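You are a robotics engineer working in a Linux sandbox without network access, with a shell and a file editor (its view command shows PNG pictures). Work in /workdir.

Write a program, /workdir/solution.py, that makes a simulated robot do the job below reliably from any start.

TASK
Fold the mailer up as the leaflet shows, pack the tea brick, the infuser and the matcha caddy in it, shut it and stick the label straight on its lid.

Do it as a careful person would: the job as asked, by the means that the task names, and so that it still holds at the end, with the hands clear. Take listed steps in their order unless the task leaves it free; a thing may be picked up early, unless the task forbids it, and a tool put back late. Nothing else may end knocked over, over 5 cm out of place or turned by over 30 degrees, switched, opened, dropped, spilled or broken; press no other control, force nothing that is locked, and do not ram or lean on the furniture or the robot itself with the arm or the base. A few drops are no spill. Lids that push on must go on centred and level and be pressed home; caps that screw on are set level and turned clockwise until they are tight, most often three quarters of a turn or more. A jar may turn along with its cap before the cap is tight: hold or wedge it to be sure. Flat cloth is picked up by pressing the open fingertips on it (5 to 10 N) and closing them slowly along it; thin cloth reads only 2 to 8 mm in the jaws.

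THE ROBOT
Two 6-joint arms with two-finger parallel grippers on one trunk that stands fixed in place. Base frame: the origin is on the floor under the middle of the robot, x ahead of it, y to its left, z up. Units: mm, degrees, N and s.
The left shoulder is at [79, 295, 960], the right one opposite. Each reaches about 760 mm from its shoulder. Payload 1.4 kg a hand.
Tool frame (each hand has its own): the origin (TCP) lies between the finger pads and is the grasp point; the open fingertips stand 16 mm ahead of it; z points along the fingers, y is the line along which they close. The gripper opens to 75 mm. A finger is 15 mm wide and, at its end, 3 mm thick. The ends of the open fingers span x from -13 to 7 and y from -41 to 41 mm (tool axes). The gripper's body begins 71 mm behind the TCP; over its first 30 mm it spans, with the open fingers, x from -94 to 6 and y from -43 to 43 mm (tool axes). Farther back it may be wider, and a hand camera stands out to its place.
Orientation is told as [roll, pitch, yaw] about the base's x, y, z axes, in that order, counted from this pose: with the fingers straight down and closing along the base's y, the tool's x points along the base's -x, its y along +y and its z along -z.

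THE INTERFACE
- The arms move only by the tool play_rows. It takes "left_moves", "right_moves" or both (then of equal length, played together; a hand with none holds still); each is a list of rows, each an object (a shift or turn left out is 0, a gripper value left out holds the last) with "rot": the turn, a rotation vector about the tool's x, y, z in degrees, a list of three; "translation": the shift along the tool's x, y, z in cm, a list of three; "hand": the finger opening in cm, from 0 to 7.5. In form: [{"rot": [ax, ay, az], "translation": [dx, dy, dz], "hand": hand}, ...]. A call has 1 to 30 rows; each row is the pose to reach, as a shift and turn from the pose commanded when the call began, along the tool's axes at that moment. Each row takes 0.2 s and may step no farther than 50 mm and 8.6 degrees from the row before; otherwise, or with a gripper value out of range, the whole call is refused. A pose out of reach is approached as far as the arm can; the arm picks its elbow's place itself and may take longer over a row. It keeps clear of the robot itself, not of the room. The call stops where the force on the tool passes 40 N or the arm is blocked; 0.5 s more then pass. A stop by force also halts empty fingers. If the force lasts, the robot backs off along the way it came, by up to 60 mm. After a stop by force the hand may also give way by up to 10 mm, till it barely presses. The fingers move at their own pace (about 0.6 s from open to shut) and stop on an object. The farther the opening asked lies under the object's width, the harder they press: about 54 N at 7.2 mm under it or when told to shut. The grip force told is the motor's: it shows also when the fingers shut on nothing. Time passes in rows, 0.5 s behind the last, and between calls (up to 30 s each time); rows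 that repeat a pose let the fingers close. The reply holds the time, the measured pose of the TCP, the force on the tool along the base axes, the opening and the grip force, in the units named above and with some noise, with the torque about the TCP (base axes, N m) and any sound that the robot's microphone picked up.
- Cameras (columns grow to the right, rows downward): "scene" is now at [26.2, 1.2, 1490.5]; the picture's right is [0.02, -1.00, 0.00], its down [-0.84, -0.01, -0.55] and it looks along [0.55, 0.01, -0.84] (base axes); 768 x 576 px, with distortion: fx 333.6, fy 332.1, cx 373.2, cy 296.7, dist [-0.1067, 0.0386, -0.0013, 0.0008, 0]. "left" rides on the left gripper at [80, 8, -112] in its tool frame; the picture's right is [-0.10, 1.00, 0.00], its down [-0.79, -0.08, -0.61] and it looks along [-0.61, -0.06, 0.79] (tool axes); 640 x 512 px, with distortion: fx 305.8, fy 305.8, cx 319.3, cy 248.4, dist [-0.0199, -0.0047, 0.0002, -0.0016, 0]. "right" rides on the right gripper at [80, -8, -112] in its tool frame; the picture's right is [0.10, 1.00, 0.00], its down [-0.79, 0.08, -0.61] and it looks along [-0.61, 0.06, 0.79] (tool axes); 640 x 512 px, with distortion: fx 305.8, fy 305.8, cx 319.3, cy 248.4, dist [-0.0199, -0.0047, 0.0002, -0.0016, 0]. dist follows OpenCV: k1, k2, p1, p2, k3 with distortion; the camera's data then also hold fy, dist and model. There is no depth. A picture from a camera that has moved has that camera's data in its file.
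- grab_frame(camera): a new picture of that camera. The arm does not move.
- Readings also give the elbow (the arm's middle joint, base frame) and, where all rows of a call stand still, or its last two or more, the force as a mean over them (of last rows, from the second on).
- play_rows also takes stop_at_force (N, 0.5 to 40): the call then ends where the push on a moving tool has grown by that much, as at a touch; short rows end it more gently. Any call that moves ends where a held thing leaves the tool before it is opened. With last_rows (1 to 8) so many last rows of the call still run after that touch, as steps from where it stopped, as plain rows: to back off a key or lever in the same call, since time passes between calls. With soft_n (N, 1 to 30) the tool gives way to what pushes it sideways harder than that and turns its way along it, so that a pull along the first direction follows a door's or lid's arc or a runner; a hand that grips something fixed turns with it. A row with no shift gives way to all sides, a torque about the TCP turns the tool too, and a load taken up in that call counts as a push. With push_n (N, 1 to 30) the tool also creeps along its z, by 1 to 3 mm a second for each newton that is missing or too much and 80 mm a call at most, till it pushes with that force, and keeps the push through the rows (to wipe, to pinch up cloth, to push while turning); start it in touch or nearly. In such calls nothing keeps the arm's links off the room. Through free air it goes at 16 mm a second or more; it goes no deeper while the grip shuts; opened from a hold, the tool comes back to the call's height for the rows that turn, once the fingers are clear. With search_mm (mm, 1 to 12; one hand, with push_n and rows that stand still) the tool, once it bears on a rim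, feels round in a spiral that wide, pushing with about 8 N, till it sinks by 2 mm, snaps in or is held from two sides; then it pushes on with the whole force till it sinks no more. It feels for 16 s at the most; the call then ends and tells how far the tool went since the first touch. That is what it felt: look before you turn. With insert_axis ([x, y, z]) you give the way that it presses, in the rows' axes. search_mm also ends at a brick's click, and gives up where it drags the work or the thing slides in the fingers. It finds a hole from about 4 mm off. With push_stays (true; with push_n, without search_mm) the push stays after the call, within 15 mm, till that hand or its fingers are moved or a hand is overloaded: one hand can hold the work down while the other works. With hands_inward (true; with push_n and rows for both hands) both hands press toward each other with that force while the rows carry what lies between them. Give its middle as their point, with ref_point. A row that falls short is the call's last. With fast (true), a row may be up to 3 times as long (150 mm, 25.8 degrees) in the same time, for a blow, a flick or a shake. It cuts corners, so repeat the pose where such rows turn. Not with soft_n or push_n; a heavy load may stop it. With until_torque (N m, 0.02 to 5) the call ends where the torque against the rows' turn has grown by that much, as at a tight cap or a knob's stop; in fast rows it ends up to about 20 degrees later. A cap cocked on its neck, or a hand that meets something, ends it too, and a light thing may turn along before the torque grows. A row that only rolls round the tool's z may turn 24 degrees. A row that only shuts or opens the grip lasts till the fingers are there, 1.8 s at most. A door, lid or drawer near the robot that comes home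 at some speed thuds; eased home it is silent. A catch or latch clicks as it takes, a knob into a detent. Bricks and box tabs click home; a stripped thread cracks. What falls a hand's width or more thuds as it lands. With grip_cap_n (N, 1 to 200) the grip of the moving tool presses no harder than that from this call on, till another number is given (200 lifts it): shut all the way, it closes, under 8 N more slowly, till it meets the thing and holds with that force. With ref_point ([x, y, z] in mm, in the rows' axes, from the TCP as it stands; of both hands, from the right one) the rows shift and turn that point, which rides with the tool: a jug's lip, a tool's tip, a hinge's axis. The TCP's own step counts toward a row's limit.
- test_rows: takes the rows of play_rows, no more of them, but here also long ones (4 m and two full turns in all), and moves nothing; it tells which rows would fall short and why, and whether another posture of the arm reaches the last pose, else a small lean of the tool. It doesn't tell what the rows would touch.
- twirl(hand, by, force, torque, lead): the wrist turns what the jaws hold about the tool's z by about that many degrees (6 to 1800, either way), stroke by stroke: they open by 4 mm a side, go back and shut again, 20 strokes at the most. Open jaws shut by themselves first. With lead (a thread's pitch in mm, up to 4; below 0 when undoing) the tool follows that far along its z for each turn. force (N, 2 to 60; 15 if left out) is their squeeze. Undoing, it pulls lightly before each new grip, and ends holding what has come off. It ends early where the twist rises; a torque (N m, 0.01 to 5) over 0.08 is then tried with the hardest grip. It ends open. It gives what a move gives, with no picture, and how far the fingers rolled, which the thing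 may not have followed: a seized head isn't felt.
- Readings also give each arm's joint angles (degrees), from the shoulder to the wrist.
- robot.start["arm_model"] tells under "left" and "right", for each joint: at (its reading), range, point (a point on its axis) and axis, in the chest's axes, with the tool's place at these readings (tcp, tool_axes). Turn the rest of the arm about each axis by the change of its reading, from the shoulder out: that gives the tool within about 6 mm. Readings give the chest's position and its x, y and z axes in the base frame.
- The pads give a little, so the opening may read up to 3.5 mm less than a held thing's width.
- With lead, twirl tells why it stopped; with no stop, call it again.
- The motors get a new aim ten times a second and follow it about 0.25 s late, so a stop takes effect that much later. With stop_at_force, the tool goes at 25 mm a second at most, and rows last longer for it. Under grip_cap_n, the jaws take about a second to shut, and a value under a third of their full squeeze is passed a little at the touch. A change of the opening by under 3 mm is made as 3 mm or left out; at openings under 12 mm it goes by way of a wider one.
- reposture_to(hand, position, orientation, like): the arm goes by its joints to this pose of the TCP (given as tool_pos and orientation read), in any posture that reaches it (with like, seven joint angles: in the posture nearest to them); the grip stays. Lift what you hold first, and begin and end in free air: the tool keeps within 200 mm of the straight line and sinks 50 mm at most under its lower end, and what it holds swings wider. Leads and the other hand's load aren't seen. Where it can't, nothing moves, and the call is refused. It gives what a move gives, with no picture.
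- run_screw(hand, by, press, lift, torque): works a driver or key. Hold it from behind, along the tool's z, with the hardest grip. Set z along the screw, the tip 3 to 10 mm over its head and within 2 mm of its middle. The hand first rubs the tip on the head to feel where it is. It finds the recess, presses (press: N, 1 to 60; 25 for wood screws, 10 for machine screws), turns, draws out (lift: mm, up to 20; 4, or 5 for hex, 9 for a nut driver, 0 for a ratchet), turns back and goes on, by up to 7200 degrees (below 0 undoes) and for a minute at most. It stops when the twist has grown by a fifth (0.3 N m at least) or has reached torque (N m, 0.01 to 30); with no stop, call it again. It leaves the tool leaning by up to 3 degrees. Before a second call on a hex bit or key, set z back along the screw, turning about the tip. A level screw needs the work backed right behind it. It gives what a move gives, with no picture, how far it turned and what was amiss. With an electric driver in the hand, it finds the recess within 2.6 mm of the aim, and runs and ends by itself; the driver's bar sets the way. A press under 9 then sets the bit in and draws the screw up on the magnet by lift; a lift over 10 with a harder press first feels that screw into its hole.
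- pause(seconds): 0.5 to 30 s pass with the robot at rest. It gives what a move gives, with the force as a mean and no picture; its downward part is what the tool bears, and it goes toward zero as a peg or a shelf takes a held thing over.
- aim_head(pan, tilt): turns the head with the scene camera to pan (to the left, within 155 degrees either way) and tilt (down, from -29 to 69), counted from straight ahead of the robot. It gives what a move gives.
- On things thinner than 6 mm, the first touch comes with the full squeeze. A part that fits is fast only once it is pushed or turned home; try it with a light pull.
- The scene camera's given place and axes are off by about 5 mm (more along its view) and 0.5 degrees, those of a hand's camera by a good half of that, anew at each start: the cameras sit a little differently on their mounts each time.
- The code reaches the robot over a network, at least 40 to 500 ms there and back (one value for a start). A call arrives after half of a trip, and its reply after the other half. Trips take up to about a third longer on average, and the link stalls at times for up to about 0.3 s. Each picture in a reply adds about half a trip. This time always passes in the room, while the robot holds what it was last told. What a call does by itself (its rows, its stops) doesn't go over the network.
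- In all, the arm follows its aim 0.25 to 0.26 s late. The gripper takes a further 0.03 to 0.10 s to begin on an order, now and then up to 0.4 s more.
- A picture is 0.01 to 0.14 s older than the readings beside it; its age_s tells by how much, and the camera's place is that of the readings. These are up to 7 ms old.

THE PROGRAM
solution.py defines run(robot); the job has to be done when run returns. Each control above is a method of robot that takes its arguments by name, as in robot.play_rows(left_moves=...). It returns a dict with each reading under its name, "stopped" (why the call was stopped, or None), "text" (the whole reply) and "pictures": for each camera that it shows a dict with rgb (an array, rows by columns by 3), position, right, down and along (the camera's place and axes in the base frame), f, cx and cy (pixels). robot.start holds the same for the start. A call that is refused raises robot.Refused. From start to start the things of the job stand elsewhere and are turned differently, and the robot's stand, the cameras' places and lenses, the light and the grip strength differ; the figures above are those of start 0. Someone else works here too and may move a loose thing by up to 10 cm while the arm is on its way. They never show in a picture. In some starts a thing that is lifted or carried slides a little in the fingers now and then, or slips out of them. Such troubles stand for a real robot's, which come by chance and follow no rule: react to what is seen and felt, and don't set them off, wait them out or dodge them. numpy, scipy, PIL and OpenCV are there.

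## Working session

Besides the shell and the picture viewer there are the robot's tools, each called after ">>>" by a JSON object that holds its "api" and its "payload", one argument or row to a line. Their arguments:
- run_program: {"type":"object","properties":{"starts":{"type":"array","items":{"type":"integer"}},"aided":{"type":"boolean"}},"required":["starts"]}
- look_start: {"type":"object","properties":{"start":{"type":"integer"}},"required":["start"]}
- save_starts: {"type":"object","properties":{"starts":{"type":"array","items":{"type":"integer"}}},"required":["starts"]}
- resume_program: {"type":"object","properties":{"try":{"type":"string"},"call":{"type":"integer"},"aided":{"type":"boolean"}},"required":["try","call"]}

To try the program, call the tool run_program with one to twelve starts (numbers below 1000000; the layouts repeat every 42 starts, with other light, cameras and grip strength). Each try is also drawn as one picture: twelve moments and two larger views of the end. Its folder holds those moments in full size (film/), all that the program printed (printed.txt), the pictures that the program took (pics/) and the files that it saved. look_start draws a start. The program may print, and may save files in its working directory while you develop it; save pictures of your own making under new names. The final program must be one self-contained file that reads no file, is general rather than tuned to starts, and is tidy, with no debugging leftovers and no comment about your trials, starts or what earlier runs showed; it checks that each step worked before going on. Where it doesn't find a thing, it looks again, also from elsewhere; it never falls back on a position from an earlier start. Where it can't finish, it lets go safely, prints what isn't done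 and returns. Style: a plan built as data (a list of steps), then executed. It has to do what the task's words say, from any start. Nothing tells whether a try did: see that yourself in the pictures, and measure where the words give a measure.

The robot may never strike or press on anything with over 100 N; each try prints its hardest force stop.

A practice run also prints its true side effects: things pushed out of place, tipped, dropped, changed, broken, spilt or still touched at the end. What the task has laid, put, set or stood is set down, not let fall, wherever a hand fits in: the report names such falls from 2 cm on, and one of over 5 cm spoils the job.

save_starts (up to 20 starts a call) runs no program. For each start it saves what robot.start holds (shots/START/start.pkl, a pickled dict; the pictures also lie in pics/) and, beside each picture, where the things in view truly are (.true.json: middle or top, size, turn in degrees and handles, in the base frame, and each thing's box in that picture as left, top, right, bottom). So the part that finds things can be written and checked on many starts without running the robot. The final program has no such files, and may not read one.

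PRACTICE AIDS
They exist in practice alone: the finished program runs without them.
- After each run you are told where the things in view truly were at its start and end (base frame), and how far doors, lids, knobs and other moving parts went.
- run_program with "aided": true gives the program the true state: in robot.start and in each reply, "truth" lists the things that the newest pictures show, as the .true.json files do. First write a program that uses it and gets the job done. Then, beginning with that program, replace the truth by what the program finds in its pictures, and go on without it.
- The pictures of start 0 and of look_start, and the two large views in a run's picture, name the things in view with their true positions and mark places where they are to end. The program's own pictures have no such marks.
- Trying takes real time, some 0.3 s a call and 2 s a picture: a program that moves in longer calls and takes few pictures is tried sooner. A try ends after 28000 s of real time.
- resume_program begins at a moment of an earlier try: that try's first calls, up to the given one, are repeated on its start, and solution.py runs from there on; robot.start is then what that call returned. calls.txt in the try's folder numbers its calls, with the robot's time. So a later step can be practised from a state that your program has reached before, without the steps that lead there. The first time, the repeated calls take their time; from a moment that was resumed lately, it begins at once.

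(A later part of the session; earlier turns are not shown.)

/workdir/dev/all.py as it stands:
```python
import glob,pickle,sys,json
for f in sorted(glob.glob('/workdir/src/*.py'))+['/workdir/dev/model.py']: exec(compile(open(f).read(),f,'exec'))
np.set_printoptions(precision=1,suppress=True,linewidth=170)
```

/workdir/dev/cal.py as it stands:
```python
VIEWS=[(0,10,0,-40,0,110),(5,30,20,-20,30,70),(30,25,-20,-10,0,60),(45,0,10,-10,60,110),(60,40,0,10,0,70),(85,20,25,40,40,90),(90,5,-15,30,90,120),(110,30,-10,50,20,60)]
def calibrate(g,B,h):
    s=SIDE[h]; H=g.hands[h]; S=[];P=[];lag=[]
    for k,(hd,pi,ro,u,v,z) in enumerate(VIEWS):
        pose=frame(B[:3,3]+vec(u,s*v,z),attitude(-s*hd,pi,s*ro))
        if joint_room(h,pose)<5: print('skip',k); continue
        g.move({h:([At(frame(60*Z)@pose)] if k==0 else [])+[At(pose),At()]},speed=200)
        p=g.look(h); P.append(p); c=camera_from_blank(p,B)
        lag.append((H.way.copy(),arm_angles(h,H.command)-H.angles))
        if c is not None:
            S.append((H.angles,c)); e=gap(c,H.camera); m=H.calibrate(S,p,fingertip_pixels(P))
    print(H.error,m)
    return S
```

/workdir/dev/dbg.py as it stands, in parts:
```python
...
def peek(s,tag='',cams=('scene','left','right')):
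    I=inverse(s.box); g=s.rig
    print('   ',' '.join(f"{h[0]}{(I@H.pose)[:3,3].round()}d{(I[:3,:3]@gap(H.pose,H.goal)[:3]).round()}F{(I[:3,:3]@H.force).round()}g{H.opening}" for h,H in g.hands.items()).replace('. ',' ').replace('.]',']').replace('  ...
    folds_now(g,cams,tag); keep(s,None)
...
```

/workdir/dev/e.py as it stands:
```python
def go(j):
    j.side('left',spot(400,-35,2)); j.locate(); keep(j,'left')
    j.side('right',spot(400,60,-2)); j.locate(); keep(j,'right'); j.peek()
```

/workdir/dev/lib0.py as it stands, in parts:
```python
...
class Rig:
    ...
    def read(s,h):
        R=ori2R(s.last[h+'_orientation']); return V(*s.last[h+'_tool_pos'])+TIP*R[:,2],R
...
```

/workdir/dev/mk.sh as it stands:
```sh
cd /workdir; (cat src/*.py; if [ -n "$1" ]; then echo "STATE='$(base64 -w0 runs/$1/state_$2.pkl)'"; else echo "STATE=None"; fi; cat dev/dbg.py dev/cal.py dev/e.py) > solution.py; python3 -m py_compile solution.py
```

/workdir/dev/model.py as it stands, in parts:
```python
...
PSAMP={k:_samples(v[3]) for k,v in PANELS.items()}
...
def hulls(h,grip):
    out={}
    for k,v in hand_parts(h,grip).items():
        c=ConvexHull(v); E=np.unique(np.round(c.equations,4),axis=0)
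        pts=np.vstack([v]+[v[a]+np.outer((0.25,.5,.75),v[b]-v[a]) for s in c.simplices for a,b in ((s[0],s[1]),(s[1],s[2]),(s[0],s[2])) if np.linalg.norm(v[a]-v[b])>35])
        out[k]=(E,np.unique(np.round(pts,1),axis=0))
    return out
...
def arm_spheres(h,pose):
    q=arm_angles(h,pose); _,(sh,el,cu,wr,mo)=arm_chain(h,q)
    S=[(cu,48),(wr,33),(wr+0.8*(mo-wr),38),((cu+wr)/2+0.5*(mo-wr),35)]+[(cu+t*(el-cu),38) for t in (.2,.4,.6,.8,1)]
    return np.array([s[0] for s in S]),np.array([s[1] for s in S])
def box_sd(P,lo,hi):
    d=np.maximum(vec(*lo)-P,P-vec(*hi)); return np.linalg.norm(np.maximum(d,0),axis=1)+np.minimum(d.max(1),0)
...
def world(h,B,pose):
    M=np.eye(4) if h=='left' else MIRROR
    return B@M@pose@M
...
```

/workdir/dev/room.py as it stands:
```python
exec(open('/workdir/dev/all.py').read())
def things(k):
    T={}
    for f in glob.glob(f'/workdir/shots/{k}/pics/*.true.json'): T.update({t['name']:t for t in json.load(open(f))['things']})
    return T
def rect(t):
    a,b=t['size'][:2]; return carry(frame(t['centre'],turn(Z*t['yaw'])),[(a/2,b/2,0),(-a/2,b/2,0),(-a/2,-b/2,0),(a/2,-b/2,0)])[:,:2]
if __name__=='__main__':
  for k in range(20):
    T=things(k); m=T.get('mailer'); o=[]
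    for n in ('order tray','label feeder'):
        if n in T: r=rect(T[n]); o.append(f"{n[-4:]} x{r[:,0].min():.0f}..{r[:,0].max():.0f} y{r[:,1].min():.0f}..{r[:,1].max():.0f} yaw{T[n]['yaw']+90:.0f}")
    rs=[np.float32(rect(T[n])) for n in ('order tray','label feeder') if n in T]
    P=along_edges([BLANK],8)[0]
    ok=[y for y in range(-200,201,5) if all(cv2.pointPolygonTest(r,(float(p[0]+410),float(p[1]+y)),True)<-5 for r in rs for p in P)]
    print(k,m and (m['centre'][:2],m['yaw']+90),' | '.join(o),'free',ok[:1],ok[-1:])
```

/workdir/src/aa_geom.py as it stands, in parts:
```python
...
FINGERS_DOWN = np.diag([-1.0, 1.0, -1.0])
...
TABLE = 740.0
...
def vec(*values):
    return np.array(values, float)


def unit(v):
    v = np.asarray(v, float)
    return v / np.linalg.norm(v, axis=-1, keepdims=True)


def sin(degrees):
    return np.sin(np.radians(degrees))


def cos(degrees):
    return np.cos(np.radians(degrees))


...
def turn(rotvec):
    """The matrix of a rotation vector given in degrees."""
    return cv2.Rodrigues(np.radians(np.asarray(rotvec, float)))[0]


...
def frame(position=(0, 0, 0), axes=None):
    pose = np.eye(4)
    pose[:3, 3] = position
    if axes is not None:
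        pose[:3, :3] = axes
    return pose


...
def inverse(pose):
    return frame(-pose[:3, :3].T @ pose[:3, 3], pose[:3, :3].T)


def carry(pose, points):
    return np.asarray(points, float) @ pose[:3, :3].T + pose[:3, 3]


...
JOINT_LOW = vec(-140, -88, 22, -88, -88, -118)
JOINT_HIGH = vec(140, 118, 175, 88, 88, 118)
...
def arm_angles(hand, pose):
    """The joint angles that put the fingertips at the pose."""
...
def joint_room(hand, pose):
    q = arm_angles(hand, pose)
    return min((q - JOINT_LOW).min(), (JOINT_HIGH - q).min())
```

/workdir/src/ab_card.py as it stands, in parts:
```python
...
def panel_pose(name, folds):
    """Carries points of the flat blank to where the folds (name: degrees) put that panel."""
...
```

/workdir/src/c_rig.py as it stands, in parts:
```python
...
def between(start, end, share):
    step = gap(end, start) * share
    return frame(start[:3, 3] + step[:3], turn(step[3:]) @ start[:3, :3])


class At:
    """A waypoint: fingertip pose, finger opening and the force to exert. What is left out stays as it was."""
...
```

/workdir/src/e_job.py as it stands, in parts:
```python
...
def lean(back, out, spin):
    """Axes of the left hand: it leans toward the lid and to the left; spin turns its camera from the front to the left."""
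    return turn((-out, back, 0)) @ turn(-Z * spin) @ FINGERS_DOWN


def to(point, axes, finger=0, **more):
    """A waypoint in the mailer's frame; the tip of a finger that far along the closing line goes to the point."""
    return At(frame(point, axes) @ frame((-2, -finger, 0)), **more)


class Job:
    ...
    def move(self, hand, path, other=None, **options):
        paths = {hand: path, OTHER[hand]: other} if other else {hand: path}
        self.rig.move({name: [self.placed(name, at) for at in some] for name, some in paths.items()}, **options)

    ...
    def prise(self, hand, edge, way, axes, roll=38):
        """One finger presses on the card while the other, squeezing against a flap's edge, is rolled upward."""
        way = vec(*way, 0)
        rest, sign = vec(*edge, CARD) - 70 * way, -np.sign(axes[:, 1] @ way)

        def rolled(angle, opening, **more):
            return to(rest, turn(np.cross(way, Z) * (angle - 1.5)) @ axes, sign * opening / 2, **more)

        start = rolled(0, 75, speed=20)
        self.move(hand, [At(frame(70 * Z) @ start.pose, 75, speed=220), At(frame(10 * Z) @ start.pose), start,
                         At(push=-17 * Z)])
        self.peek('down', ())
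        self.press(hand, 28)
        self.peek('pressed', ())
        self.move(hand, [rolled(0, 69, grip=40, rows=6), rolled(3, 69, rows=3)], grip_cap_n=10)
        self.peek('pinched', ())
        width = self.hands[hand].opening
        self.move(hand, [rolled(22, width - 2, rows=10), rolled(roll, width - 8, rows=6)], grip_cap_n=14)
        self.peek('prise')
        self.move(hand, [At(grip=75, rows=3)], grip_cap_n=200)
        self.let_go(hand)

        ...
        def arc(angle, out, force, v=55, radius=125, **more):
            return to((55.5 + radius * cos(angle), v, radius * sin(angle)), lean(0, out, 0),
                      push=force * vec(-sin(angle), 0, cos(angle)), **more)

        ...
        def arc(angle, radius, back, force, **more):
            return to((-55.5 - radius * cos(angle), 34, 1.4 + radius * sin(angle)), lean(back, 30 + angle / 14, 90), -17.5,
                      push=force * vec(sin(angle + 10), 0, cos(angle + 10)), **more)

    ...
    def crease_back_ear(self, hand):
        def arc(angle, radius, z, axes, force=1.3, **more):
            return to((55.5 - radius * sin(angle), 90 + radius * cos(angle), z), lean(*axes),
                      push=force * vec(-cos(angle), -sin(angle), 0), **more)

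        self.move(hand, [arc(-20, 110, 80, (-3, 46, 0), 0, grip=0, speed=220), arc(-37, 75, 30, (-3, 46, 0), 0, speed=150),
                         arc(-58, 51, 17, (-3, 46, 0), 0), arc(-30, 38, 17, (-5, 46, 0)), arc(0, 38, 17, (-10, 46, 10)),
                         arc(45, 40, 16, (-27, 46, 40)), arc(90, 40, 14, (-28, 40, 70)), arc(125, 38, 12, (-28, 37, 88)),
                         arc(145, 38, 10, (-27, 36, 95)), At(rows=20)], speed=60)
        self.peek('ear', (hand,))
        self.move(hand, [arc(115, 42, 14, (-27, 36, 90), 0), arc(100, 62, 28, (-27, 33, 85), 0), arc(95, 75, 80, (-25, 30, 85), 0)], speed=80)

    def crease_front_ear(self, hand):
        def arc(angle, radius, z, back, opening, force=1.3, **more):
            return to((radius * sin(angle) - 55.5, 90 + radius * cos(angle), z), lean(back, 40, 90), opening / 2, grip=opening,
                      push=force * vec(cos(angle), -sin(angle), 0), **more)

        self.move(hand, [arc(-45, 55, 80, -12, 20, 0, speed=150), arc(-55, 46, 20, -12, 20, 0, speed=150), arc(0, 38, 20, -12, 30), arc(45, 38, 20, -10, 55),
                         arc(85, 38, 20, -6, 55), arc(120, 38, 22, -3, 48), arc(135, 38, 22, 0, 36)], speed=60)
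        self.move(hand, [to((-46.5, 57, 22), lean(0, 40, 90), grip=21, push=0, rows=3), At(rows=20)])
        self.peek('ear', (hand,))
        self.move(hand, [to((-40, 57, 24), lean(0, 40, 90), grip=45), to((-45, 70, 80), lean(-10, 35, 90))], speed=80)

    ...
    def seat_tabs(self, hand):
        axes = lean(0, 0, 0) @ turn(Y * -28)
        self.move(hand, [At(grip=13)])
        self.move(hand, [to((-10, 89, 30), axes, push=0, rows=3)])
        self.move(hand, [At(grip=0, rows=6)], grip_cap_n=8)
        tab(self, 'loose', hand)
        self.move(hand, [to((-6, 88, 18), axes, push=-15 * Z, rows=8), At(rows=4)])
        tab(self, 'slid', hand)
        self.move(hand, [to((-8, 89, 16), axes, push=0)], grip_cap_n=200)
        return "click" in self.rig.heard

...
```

```bash
cd /workdir && cat > dev/opt.py <<'E'
exec(open('/workdir/dev/all.py').read())
def cloud(folds,names): return np.vstack([carry(panel_pose(n,folds),PSAMP[n]) for n in names])
def spot(x,y,yaw): return frame((x,y,TABLE),turn(Z*yaw))
def body_cloud(h,pose,grip,B):
    """the other hand (pose given as a left-hand pose), in the left-hand box frame"""
    W=world(h,B,pose); C,r=arm_spheres(h,W); D=unit(np.random.RandomState(0).randn(60,3))
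    P=np.vstack([carry(W,np.vstack([p for E,p in hulls(h,round(grip)).values()]))]+[c+rr*D for c,rr in zip(C[:4],r)])
    return carry(inverse(B),P)
def score(pose,grip,clouds,boxes,tray=300,floor=0):
    o={}; grip=5*round(grip/5); H=hulls('left',grip); I=inverse(pose)
    body=carry(pose,np.vstack([p for k,(E,p) in H.items() if k[0]!='f']))
    o['table']=body[:,2].min()-floor; o['tray']=box_sd(body,(-200,tray,-50),(250,600,28)).min()
    Cs=[]
    for b in boxes:
        B=spot(*b); W=B@pose; q=arm_angles('left',W); m=np.minimum(q-JOINT_LOW,JOINT_HIGH-q); o[f'J{m.argmin()+1}@{b[1]}']=m.min()+3
        C,r=arm_spheres('left',W); Cs.append(carry(inverse(B),C[:4]))
        o[f'plate@{b[1]}']=min(box_sd(carry(B,body),(-200,-400,800),(165,400,862)).min(),(box_sd(C[:4],(-200,-400,800),(165,400,862))-r[:4]).min())-9
        o[f'wtable@{b[1]}']=(C[:,2]-r).min()-TABLE-28
    Cs=np.vstack(Cs); r=np.tile(r[:4],len(boxes))
    for n,(P,bonus) in clouds.items():
        L=carry(I,P); o[n+'/wrist']=(np.linalg.norm(P[::3,None]-Cs,axis=2)-r).min()-8
        for k,(E,pts) in H.items():
            near=L[((L>pts.min(0)-25)&(L<pts.max(0)+25)).all(1)]
            if len(near): o[n+'/'+k]=(near@E[:,:3].T+E[:,3]).max(1).min()-1.4+bonus
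    return o
def least(o): k=min(o,key=o.get); return round(float(o[k]),1),k
def search(f,x0,step,n=600,seed=0):
    rs=np.random.RandomState(seed); x=np.array(x0,float); best=f(x)
    for i in range(n):
        d=rs.randn(*x.shape)*step*(1-0.8*i/n)
        if x.ndim==2: k=rs.randint(len(x)); d=d[k]*np.exp(-((np.arange(len(x))-k)/rs.choice([.3,1,2]))**2)[:,None]
        v=f(x+d)
        if v<best: x,best=x+d,v
    return x
E
cat > /tmp/t.py <<'E'
exec(open('/workdir/dev/opt.py').read())
boxes=[(400,-160,2),(400,100,2)]
F=dict(front=90,**{'left front ear':0})
C={'wing':(np.vstack([cloud({'back':b,'left wing':w},['left wing']) for b,w in ((94,8),(86,0))]),0),'lid':(cloud({'back':94},['lid','tuck']),0),
   'front':(cloud(F,['front']),0),'fear':(cloud(F,['left front ear']),4),'holder':(body_cloud('right',to((-55.5,35,22),lean(0,30,90)).pose,2,spot(400,0,2)),0)}
TH=vec(-30,0,30,60,90,120,145); Zs=vec(17,17,16,15,14,12,10)
S=np.arange(0,6.01,0.5); ears=[(lambda P:P[P[:,2]>35])(cloud({'back':90,'left back ear':np.interp(s,range(7),TH)+6},['left back ear'])) for s in S]
def poses(x): return [to((55.5-40*sin(t),90+40*cos(t),z),lean(*a)).pose for t,z,a in zip(TH,Zs,x)]
memo={}
def alls(x):
    P=poses(x); out=[]
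    for s,e in zip(S,ears):
        p=between(P[min(int(s),5)],P[min(int(s),5)+1],s-min(int(s),5)); key=(s,p.round(3).tobytes())
        if key not in memo: memo[key]=score(p,0,{**C,'ear':(e,10)},boxes)
        out.append(memo[key])
    return out
def f(x): return np.log(sum(np.exp(-np.array(list(o.values()))/2.5).sum() for o in alls(x)))+2e-4*(np.diff(x,axis=0)**2).sum()
x=search(f,[(-5,46,0),(-10,46,0),(-25,46,0),(-36,46,10),(-36,40,45),(-28,37,88),(-27,36,95)],vec(4,4,10),700,int(sys.argv[1]))
print(x.round().tolist()); print([least(o) for o in alls(x)])
E
time (python3 /tmp/t.py 0 & python3 /tmp/t.py 1; wait)
```

```text
[[-26.0, 58.0, -2.0], [-28.0, 55.0, 0.0], [-31.0, 49.0, 3.0], [-39.0, 40.0, 14.0], [-34.0, 40.0, 59.0], [-22.0, 41.0, 88.0], [-28.0, 34.0, 91.0]]
[(11.1, 'ear/fb'), (9.9, 'ear/fb'), (11.5, 'ear/fb'), (11.0, 'ear/fb'), (13.1, 'ear/fb'), (10.4, 'wing/slide'), (7.3, 'table'), (3.7, 'wing/slide'), (4.2, 'fear/slide'), (5.7, 'fear/slide'), (9.8, 'wing/slide'), (8.6, 'wing/slide'), (7.5, 'wing/slide')]
[[-25.0, 60.0, 2.0], [-24.0, 56.0, 4.0], [-27.0, 52.0, 9.0], [-36.0, 43.0, 16.0], [-37.0, 38.0, 54.0], [-23.0, 41.0, 84.0], [-28.0, 34.0, 90.0]]
[(11.4, 'ear/fb'), (10.1, 'ear/fb'), (11.5, 'ear/fb'), (11.5, 'ear/fb'), (13.9, 'ear/fb'), (11.0, 'wing/slide'), (6.6, 'wing/slide'), (4.3, 'wing/slide'), (2.9, 'fear/slide'), (5.4, 'fear/slide'), (8.8, 'fear/body'), (8.7, 'wing/slide'), (6.9, 'wing/slide')]
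real	0m19.555s
user	0m37.968s
sys	0m0.351s
```

```bash
cd /workdir && sed -i 's/\[(-5,46,0),(-10,46,0),(-25,46,0),(-36,46,10),(-36,40,45),(-28,37,88),(-27,36,95)\]/[(-15,55,0),(-24,55,0),(-28,50,0),(-38,40,5),(-44,28,5),(-47,20,5),(-49,14,5)]/' /tmp/t.py; (python3 /tmp/t.py 0 & python3 /tmp/t.py 1; wait)
```

```text
[[-41.0, 45.0, -39.0], [-42.0, 46.0, -35.0], [-46.0, 42.0, -31.0], [-48.0, 36.0, -26.0], [-48.0, 22.0, -13.0], [-49.0, 11.0, -4.0], [-52.0, 5.0, -3.0]]
[(14.1, 'ear/fb'), (12.4, 'ear/fb'), (12.6, 'ear/fb'), (11.8, 'ear/fb'), (13.5, 'ear/fb'), (13.5, 'ear/fb'), (16.0, 'ear/fb'), (12.5, 'wing/slide'), (11.8, 'wing/slide'), (10.6, 'wing/slide'), (10.1, 'wing/slide'), (8.5, 'wing/slide'), (8.7, 'wing/slide')]
[[-44.0, 43.0, -37.0], [-45.0, 43.0, -36.0], [-47.0, 40.0, -30.0], [-49.0, 35.0, -25.0], [-48.0, 24.0, -13.0], [-49.0, 16.0, -8.0], [-51.0, 8.0, -8.0]]
[(13.7, 'ear/fb'), (12.1, 'ear/fb'), (12.3, 'ear/fb'), (11.4, 'ear/fb'), (13.2, 'ear/fb'), (13.3, 'ear/fb'), (15.8, 'ear/fb'), (12.5, 'wing/slide'), (11.0, 'wing/slide'), (10.1, 'wing/slide'), (9.7, 'wing/slide'), (9.1, 'wing/slide'), (8.2, 'wing/slide')]
```

```bash
cd /workdir && sed -i 's/\[(-15,55,0),(-24,55,0),(-28,50,0),(-38,40,5),(-44,28,5),(-47,20,5),(-49,14,5)\]/[(-8,50,0),(-22,50,-10),(-38,44,-20),(-46,35,-20),(-48,23,-13),(-49,14,-5),(-51,7,-5)]/; s/+2e-4\*(np.diff(x,axis=0)\*\*2).sum()/+2e-4*(np.diff(x,axis=0)**2).sum()+0.02*((x[0]-(-8,50,0))**2).sum()+0.02*(x[1,0]+24)**2/' /tmp/t.py; (python3 /tmp/t.py 0 & python3 /tmp/t.py 1; wait)
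```

```text
[[-8.0, 51.0, 0.0], [-24.0, 56.0, -2.0], [-36.0, 49.0, -13.0], [-43.0, 42.0, -17.0], [-48.0, 24.0, -12.0], [-49.0, 11.0, -5.0], [-52.0, 5.0, -6.0]]
[(8.3, 'ear/fb'), (8.8, 'ear/fb'), (12.1, 'ear/fb'), (11.9, 'ear/fb'), (13.9, 'ear/fb'), (14.6, 'ear/fb'), (17.2, 'ear/fb'), (11.0, 'wing/slide'), (11.1, 'wing/slide'), (10.5, 'wing/slide'), (10.6, 'wing/slide'), (9.3, 'wing/slide'), (7.9, 'wing/slide')]
[[-8.0, 50.0, -0.0], [-24.0, 55.0, -3.0], [-36.0, 48.0, -12.0], [-44.0, 43.0, -16.0], [-48.0, 25.0, -12.0], [-49.0, 10.0, -6.0], [-52.0, 5.0, -7.0]]
[(8.1, 'ear/fb'), (8.6, 'ear/fb'), (11.7, 'ear/fb'), (11.6, 'ear/fb'), (13.8, 'ear/fb'), (14.9, 'ear/fb'), (13.9, 'table'), (12.4, 'wing/slide'), (10.7, 'wing/slide'), (10.3, 'wing/slide'), (10.8, 'ear/fb'), (9.6, 'wing/slide'), (8.6, 'wing/slide')]
```

```bash
cd /workdir && python3 - <<'E'
s=open('src/e_job.py').read()
a=s.index("        self.move(hand, [arc(-20, 110, 80, (-3, 46, 0)"); b=s.index("    def crease_front_ear(")
s=s[:a]+'''        self.move(hand, [arc(-10, 110, 80, (-5, 48, 0), 0, grip=0, speed=220), arc(-37, 75, 30, (-5, 48, 0), 0, speed=150),
                         arc(-58, 51, 18, (-5, 48, 0), 0), arc(-30, 38, 18, (-8, 50, 0)), arc(0, 37, 18, (-22, 54, -2)),
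                         arc(30, 38, 17, (-36, 48, -12)), arc(60, 39, 16, (-43, 42, -16)), arc(90, 40, 14, (-48, 24, -12)),
                         arc(120, 40, 12, (-49, 11, -5)), arc(143, 39, 10, (-52, 5, -6)), At(rows=20)], speed=60)
        self.peek('ear', (hand,))
        self.move(hand, [arc(110, 42, 14, (-49, 12, -5), 0), arc(95, 62, 30, (-46, 20, -5), 0), arc(85, 75, 80, (-38, 25, 10), 0)], speed=80)

'''+s[b:]
s=s.replace('''        self.move(hand, [At(grip=13)])
        self.move(hand, [to((-10, 89, 30), axes, push=0, rows=3)])
        self.move(hand, [At(grip=0, rows=6)], grip_cap_n=8)
''','''        self.move(hand, [At(grip=8, rows=3)])
''').replace("to((-6, 88, 18), axes, push=-15 * Z, rows=8)","to((-6, 88, 14), axes, push=-12 * Z, rows=8)").replace(", grip_cap_n=200)\n        return",")\n        return")
open('src/e_job.py','w').write(s)
E
sh dev/mk.sh 050_start1 115
```

```text
(no output)
```

>>> {"api": "resume_program", "payload": {
  "try": "050_start1",
  "call": 115,
  "aided": true
}}

```text
start 1: the program ran to its end; ended at 341 s after 74 calls; force stops 0; side effects: none; picture: runs/053_start1/film.png
truly, at the start (base frame, mm): mailer middle [392.0, -33.0, 741.0], turned -89.0 degrees; tea brick middle [466.0, 345.0, 755.0], turned -75.0 degrees; mailer inside top [396.0, -33.0, 743.0], turned -89.0 degrees; infuser middle [546.0, 365.0, 757.0], turned -79.0 degrees; matcha caddy middle [386.0, 338.0, 757.0], turned -79.0 degrees; label middle [458.0, -340.0, 815.0], turned -92.0 degrees; label feeder middle [498.0, -341.0, 777.0], turned -92.0 degrees; mailer right inner wall middle [396.0, -215.0, 741.0], turned to 0.0 degrees (shut 90.0, open 0.0); mailer right wall top middle [395.0, -185.0, 741.0], turned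 to 0.0 degrees (shut 90.0, open 0.0); order tray middle [470.0, 349.0, 744.0], turned -79.0 degrees; mailer right front ear middle [313.0, -149.0, 741.0], turned to -0.0 degrees (shut 90.0, open 0.0); mailer right outer wall middle [395.0, -154.0, 741.0], turned to -0.0 degrees (shut 90.0, open 0.0); mailer right back ear middle [476.0, -146.0, 741.0], turned to 0.0 degrees (shut 90.0, open 0.0); mailer front wall middle [309.0, -35.0, 741.0], turned to 0.0 degrees (shut 90.0, open 0.0)
truly, at the end (base frame, mm): mailer middle [400.0, 62.0, 741.0], turned -91.0 degrees; tea brick middle [466.0, 345.0, 755.0], turned -75.0 degrees; mailer inside top [404.0, 62.0, 743.0], turned -91.0 degrees; infuser middle [546.0, 365.0, 757.0], turned -79.0 degrees; matcha caddy middle [386.0, 338.0, 757.0], turned -79.0 degrees; label middle [458.0, -340.0, 815.0], turned -92.0 degrees; label feeder middle [498.0, -341.0, 777.0], turned -92.0 degrees; order tray middle [470.0, 349.0, 744.0], turned -79.0 degrees; mailer left lid wing middle [456.0, 163.0, 852.0], turned to 8.8 degrees (shut 90.0, open 0.0); mailer left wall top middle [402.0, 152.0, 797.0], turned to 82.0 degrees (shut 90.0, open 0.0); mailer left outer wall middle [402.0, 156.0, 769.0], turned to 89.5 degrees (shut 90.0, open 0.0); mailer left inner wall middle [402.0, 149.0, 770.0], turned to 97.2 degrees (shut 90.0, open 0.0); mailer left back ear middle [433.0, 152.0, 768.0], turned to 89.5 degrees (shut 90.0, open 0.0); mailer right lid wing middle [455.0, -41.0, 852.0], turned to 0.0 degrees (shut 90.0, open 0.0); mailer right wall top middle [399.0, -28.0, 797.0], turned to 81.2 degrees (shut 90.0, open 0.0); mailer right outer wall middle [399.0, -31.0, 769.0], turned to 89.5 degrees (shut 90.0, open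 0.0)
truly, parts that move: mailer right inner wall turns from 90 (shut) to 0 (open) degrees: 0 at the start, 0 to 107.8 on the way, 98 at the end; mailer right wall top turns from 90 (shut) to 0 (open) degrees: 0 at the start, 0 to 98.4 on the way, 81.2 at the end; mailer right front ear turns from 90 (shut) to 0 (open) degrees: -0 at the start, -13.3 to 152 on the way, 89.5 at the end; mailer right outer wall turns from 90 (shut) to 0 (open) degrees: -0 at the start, -0 to 90.4 on the way, 89.5 at the end; mailer right back ear turns from 90 (shut) to 0 (open) degrees: 0 at the start, -35.7 to 155.4 on the way, 89.5 at the end; mailer front wall turns from 90 (shut) to 0 (open) degrees: 0 at the start, 0 to 89.5 on the way, 89 at the end; mailer left inner wall turns from 90 (shut) to 0 (open) degrees: -0.1 at the start, -0.1 to 105.6 on the way, 97.2 at the end; mailer left lid wing turns from 90 (shut) to 0 (open) degrees: 8.7 at the start, 8.7 to 8.8 on the way, 8.8 at the end
```

```bash
cd /workdir && sh dev/l | grep -v "^    l"
```

```text
== runs/053_start1
120 sight f=89 b=92 lfe=-13 rfe=-13 rbe=-36 (397, -35, 742, 2, 0)
123 ear f=89 b=86 lfe=-13 lbe=153 lw=9 rfe=-13 (397, -35, 741, 2, 0)
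127 ear f=89 b=86 lfe=153 lbe=88 rfe=-13 (398, -35, 741, 2, 0)
131 lifted f=70 b=86 lfe=88 rfe=-13 rbe=-35 (395, -35, 766, 2, 19)
133 under f=90 b=86 lfe=88 lbe=88 lo=9 lt=6 li=5 rfe=-13 (399, -35, 742, 2, 0)
135 rolled f=89 b=86 lfe=89 lbe=90 lo=89 lt=98 li=50 lw=9 rfe=-13 (399, -36, 741, 2, 0)
   NOTE 137 ["left hand out of reach, approached as far as the arm can: row 1 (row 1: the arm can't take that pose from this posture; short by 0.0 mm and 3.0 degrees)"]
138 loose [89.2, 86.2, 90.2, 74.7, 105.5] tab [86.9  2.3] hand [-4.5 88.2 25.5] [ 0.9 -0.5  0.1] 9.4 8.7
   NOTE 139 ['heard: click, click']
140 slid [89.2, 88.0, 89.6, 82.0, 98.4] tab [87.   1.5] hand [-5.4 88.8 12.1] [-2.   0.2 15. ] 9.4 9.6
144 free [89.4, 88.0, 89.5, 81.8, 97.4] tab [85.8  1.5] hand [-15.   94.3  74.3] [ 0.8 -0.5 -2.7] 0.0 37.2
146 pressed [89.4, 88.1, 90.4, 81.9, 97.3] tab [85.8  1.4] hand [-9.5 89.3 56.8] [-2.4  2.  17. ] 0.0 37.1
148 done [89.4, 88.2, 89.5, 81.9, 97.2] tab [85.7  1.5] hand [-13.9 103.   90.6] [ 2.7 -4.2 -1.7] 0.0 37.3
151 locate f=89 b=88 lt=82 lw=9 rfe=-13 rbe=-30 (399, -36, 741, 2, 0)
SAVED 151 left t=266 real=275
155 sight f=89 b=88 lfe=90 lbe=90 lo=90 lt=82 li=97 lw=9 rfe=-13 (396, 62, 742, -1, 1)
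158 ear f=89 b=88 lo=90 lt=82 li=97 rfe=-13 rbe=155 (397, 62, 742, -1, 1)
162 ear f=89 b=88 lbe=90 lo=90 lt=82 li=97 rfe=152 rbe=90 (397, 62, 742, -1, 1)
166 lifted f=89 b=88 lo=90 lt=82 li=97 rfe=88 (397, 62, 779, -1, 1)
168 under f=89 b=89 lo=90 lt=82 li=97 rfe=88 rbe=90 ro=9 rt=5 ri=4 (400, 62, 743, -1, 1)
170 rolled f=89 b=89 lo=90 lt=82 li=97 rfe=89 rbe=89 ro=89 rt=98 ri=52 (400, 62, 742, -1, 1)
   NOTE 172 ["right hand out of reach, approached as far as the arm can: row 1 (row 1: the arm can't take that pose from this posture; short by 0.0 mm and 3.0 degrees)"]
173 loose [87.9, 88.9, 90.3, 72.4, 107.8] tab [-87.    2.5] hand [ -3.9 -89.2  24.4] [ 0.1 -0.7  0.7] 8.5 53.9
   NOTE 174 ['heard: click, click']
175 slid [87.9, 88.9, 89.6, 81.4, 99.0] tab [-87.    1.6] hand [ -4.4 -90.   15.4] [-0.7  0.3 15.7] 9.5 10.1
179 free [88.9, 90.0, 89.5, 81.1, 98.0] tab [-85.7   1.6] hand [-11.9 -95.4  77. ] [-0.7 -0.1 -1.9] 0.0 37.1
181 pressed [87.9, 89.4, 90.4, 81.2, 98.0] tab [-85.8   1.5] hand [ -7.7 -90.6  57.7] [-2.3 -1.3 16.6] 0.0 36.6
183 done [88.8, 90.0, 89.5, 81.2, 98.0] tab [-85.8   1.6] hand [ -15.9 -102.3   91.1] [1.2 1.8 0.1] 0.0 36.8
186 locate f=89 b=89 lo=90 lt=82 li=97 lw=9 rfe=90 ro=90 rt=81 (400, 62, 741, -1, 0)
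SAVED 186 right t=341 real=517
189  f=89 b=89 lbe=90 lo=90 lt=82 li=97 lw=9 rfe=90 ro=90 rt=81 (400, 62, 741, -1, 0)
```

```bash
cd /workdir && cat > /tmp/t.py <<'E'
exec(open('/workdir/dev/room.py').read().split("if __name__")[0])
def att(h,p,r=0): return turn(Z*h)@turn(-Y*p)@turn(X*r)@FINGERS_DOWN
for y in (250,450):
  for h,p in ((0,0),(0,20),(-45,25),(45,25),(-90,20),(90,20),(-90,35),(90,35),(-110,20)):
    print(y,h,p,[round(joint_room('left',frame((x,y,750),att(h,p)))) for x in range(280,641,40)])
for k in range(20):
    T=things(k); print(k,[(n[:3],*map(round,T[n]['centre'][:2]),round(T[n]['yaw'])) for n in ('order tray','tea brick','infuser','matcha caddy','label') if n in T])
print({n:things(1)[n] for n in ('tea brick','infuser','matcha caddy','label','label feeder')})
E
python3 /tmp/t.py
```

```text
250 0 0 [40, 50, 55, 50, 44, 36, 26, -27, -93, -163]
250 0 20 [19, 28, 37, 47, 58, 70, 65, 55, 36, -11]
250 -45 25 [16, 25, 35, 45, 56, 67, 66, 58, 39, 6]
250 45 25 [22, 31, 40, 49, 60, 65, 60, 53, 34, -15]
250 -90 20 [28, 35, 34, 33, 33, 32, 32, 28, -17, -82]
250 90 20 [9, 12, 14, 15, 17, 18, 19, 19, -31, -96]
250 -90 35 [22, 23, 24, 24, 25, 25, 25, 25, -20, -84]
250 90 35 [-5, -1, 2, 5, 7, 9, 11, 9, -54, -119]
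250 -110 20 [15, 14, 13, 12, 12, 11, 11, 10, -43, -110]
450 0 0 [49, 57, 52, 46, 40, 31, 12, -56, -122, -228]
450 0 20 [30, 38, 46, 56, 66, 67, 60, 46, 22, -40]
450 -45 25 [31, 37, 41, 45, 48, 51, 49, 39, 9, -58]
450 45 25 [23, 31, 40, 50, 60, 72, 67, 53, 33, -17]
450 -90 20 [-12, -7, -3, 0, 2, 5, 6, -13, -74, -139]
450 90 20 [33, 42, 52, 50, 48, 46, 40, 27, -32, -97]
450 -90 35 [-22, -18, -14, -10, -7, -4, -2, -57, -117, -183]
450 90 35 [27, 37, 46, 44, 43, 41, 40, 35, -14, -79]
450 -110 20 [-30, -26, -23, -20, -17, -15, -14, -35, -97, -164]
0 [('ord', 492, 354, -83), ('tea', 488, 349, -79), ('inf', 569, 364, -83), ('mat', 407, 348, -83), ('lab', 472, -301, -129)]
1 [('ord', 470, 349, -79), ('tea', 466, 345, -75), ('inf', 546, 365, -79), ('mat', 386, 338, -79), ('lab', 458, -340, -92)]
2 [('ord', 494, 301, 105), ('tea', 497, 306, 109), ('inf', 418, 281, 105), ('mat', 577, 319, 105), ('lab', 522, -370, -98)]
3 [('tea', 408, 300, 76), ('inf', 328, 322, 72), ('mat', 482, 267, 72), ('lab', 299, -394, -84)]
4 [('ord', 538, 325, -97), ('tea', 533, 321, -93), ('inf', 616, 316, -97), ('mat', 454, 339, -97), ('lab', 450, -351, -58)]
5 [('ord', 389, 372, -103), ('tea', 383, 369, -99), ('inf', 465, 354, -103), ('mat', 307, 396, -103), ('lab', 368, -267, -126)]
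6 [('tea', 434, 441, -90), ('inf', 517, 439, -94), ('mat', 355, 456, -94), ('lab', 355, -217, -95)]
7 [('ord', 523, 423, -95), ('tea', 517, 420, -91), ('inf', 600, 416, -95), ('mat', 439, 436, -95), ('lab', 519, -245, -115)]
8 [('ord', 505, 436, 95), ('tea', 510, 440, 99), ('inf', 427, 429, 95), ('mat', 590, 438, 95), ('lab', 457, -222, -74)]
9 [('tea', 457, 336, -79), ('inf', 538, 350, -83), ('mat', 376, 334, -83), ('lab', 418, -314, -117)]
10 [('ord', 438, 374, 177), ('tea', 434, 379, -179), ('inf', 434, 296, 177), ('mat', 447, 459, 177), ('lab', 398, -332, -65)]
11 [('ord', 488, 423, 68), ('tea', 494, 425, 72), ('inf', 415, 452, 68), ('mat', 565, 387, 68), ('lab', 473, -270, -89)]
12 [('tea', 468, 413, 77), ('inf', 388, 434, 73), ('mat', 542, 381, 73), ('lab', 388, -300, -86)]
13 [('tea', 436, 382, -100), ('inf', 518, 365, -104), ('mat', 361, 410, -104), ('lab', 423, -315, -72)]
14 [('ord', 369, 275, -53), ('tea', 367, 269, -49), ('inf', 431, 322, -53), ('mat', 298, 228, -53), ('lab', 357, -416, -94)]
15 [('ord', 501, 401, -128), ('tea', 495, 400, -124), ('inf', 563, 353, -128), ('mat', 437, 456, -128), ('lab', 409, -244, -110)]
16 [('ord', 400, 308, -80), ('tea', 396, 303, -76), ('inf', 477, 321, -80), ('mat', 315, 299, -80), ('lab', 403, -376, -63)]
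17 [('tea', 425, 303, -94), ('inf', 508, 295, -98), ('mat', 347, 324, -98), ('lab', 407, -410, -82)]
18 [('tea', 408, 429, 157), ('inf', 374, 353, 153), ('mat', 452, 496, 153), ('lab', 359, -304, -88)]
19 [('tea', 368, 274, -89), ('inf', 451, 273, -93), ('mat', 289, 287, -93), ('lab', 376, -376, -117)]
{'tea brick': {'name': 'tea brick', 'centre': [466.0, 345.0, 755.0], 'size': [76.0, 46.0, 19.0], 'yaw': -75.0, 'tilt': 0, 'foot_top_z': [746.0, 765.0], 'box': [151, 259, 200, 294]}, 'infuser': {'name': 'infuser', 'centre': [546.0, 365.0, 757.0], 'size': [44.0, 44.0, 23.0], 'yaw': -79.0, 'tilt': 0, 'foot_top_z': [746.0, 769.0]}, 'matcha caddy': {'name': 'matcha caddy', 'centre': [386.0, 338.0, 757.0], 'size': [55.0, 55.0, 22.0], 'yaw': -79.0, 'tilt': 0, 'foot_top_z': [746.0, 768.0], 'box': [130, 212, 182, 257]}, 'label': {'name': 'label', 'centre': [458.0, -340.0, 815.0], 'size': [58.0, 86.0, 0.0], 'yaw': -92.0, 'tilt': 0, 'foot_top_z': [814.0, 816.0]}, 'label feeder': {'name': 'label feeder', 'centre': [498.0, -341.0, 777.0], 'size': [120.0, 118.0, 75.0], 'yaw': -92.0, 'tilt': 0, 'foot_top_z': [740.0, 815.0]}}
```

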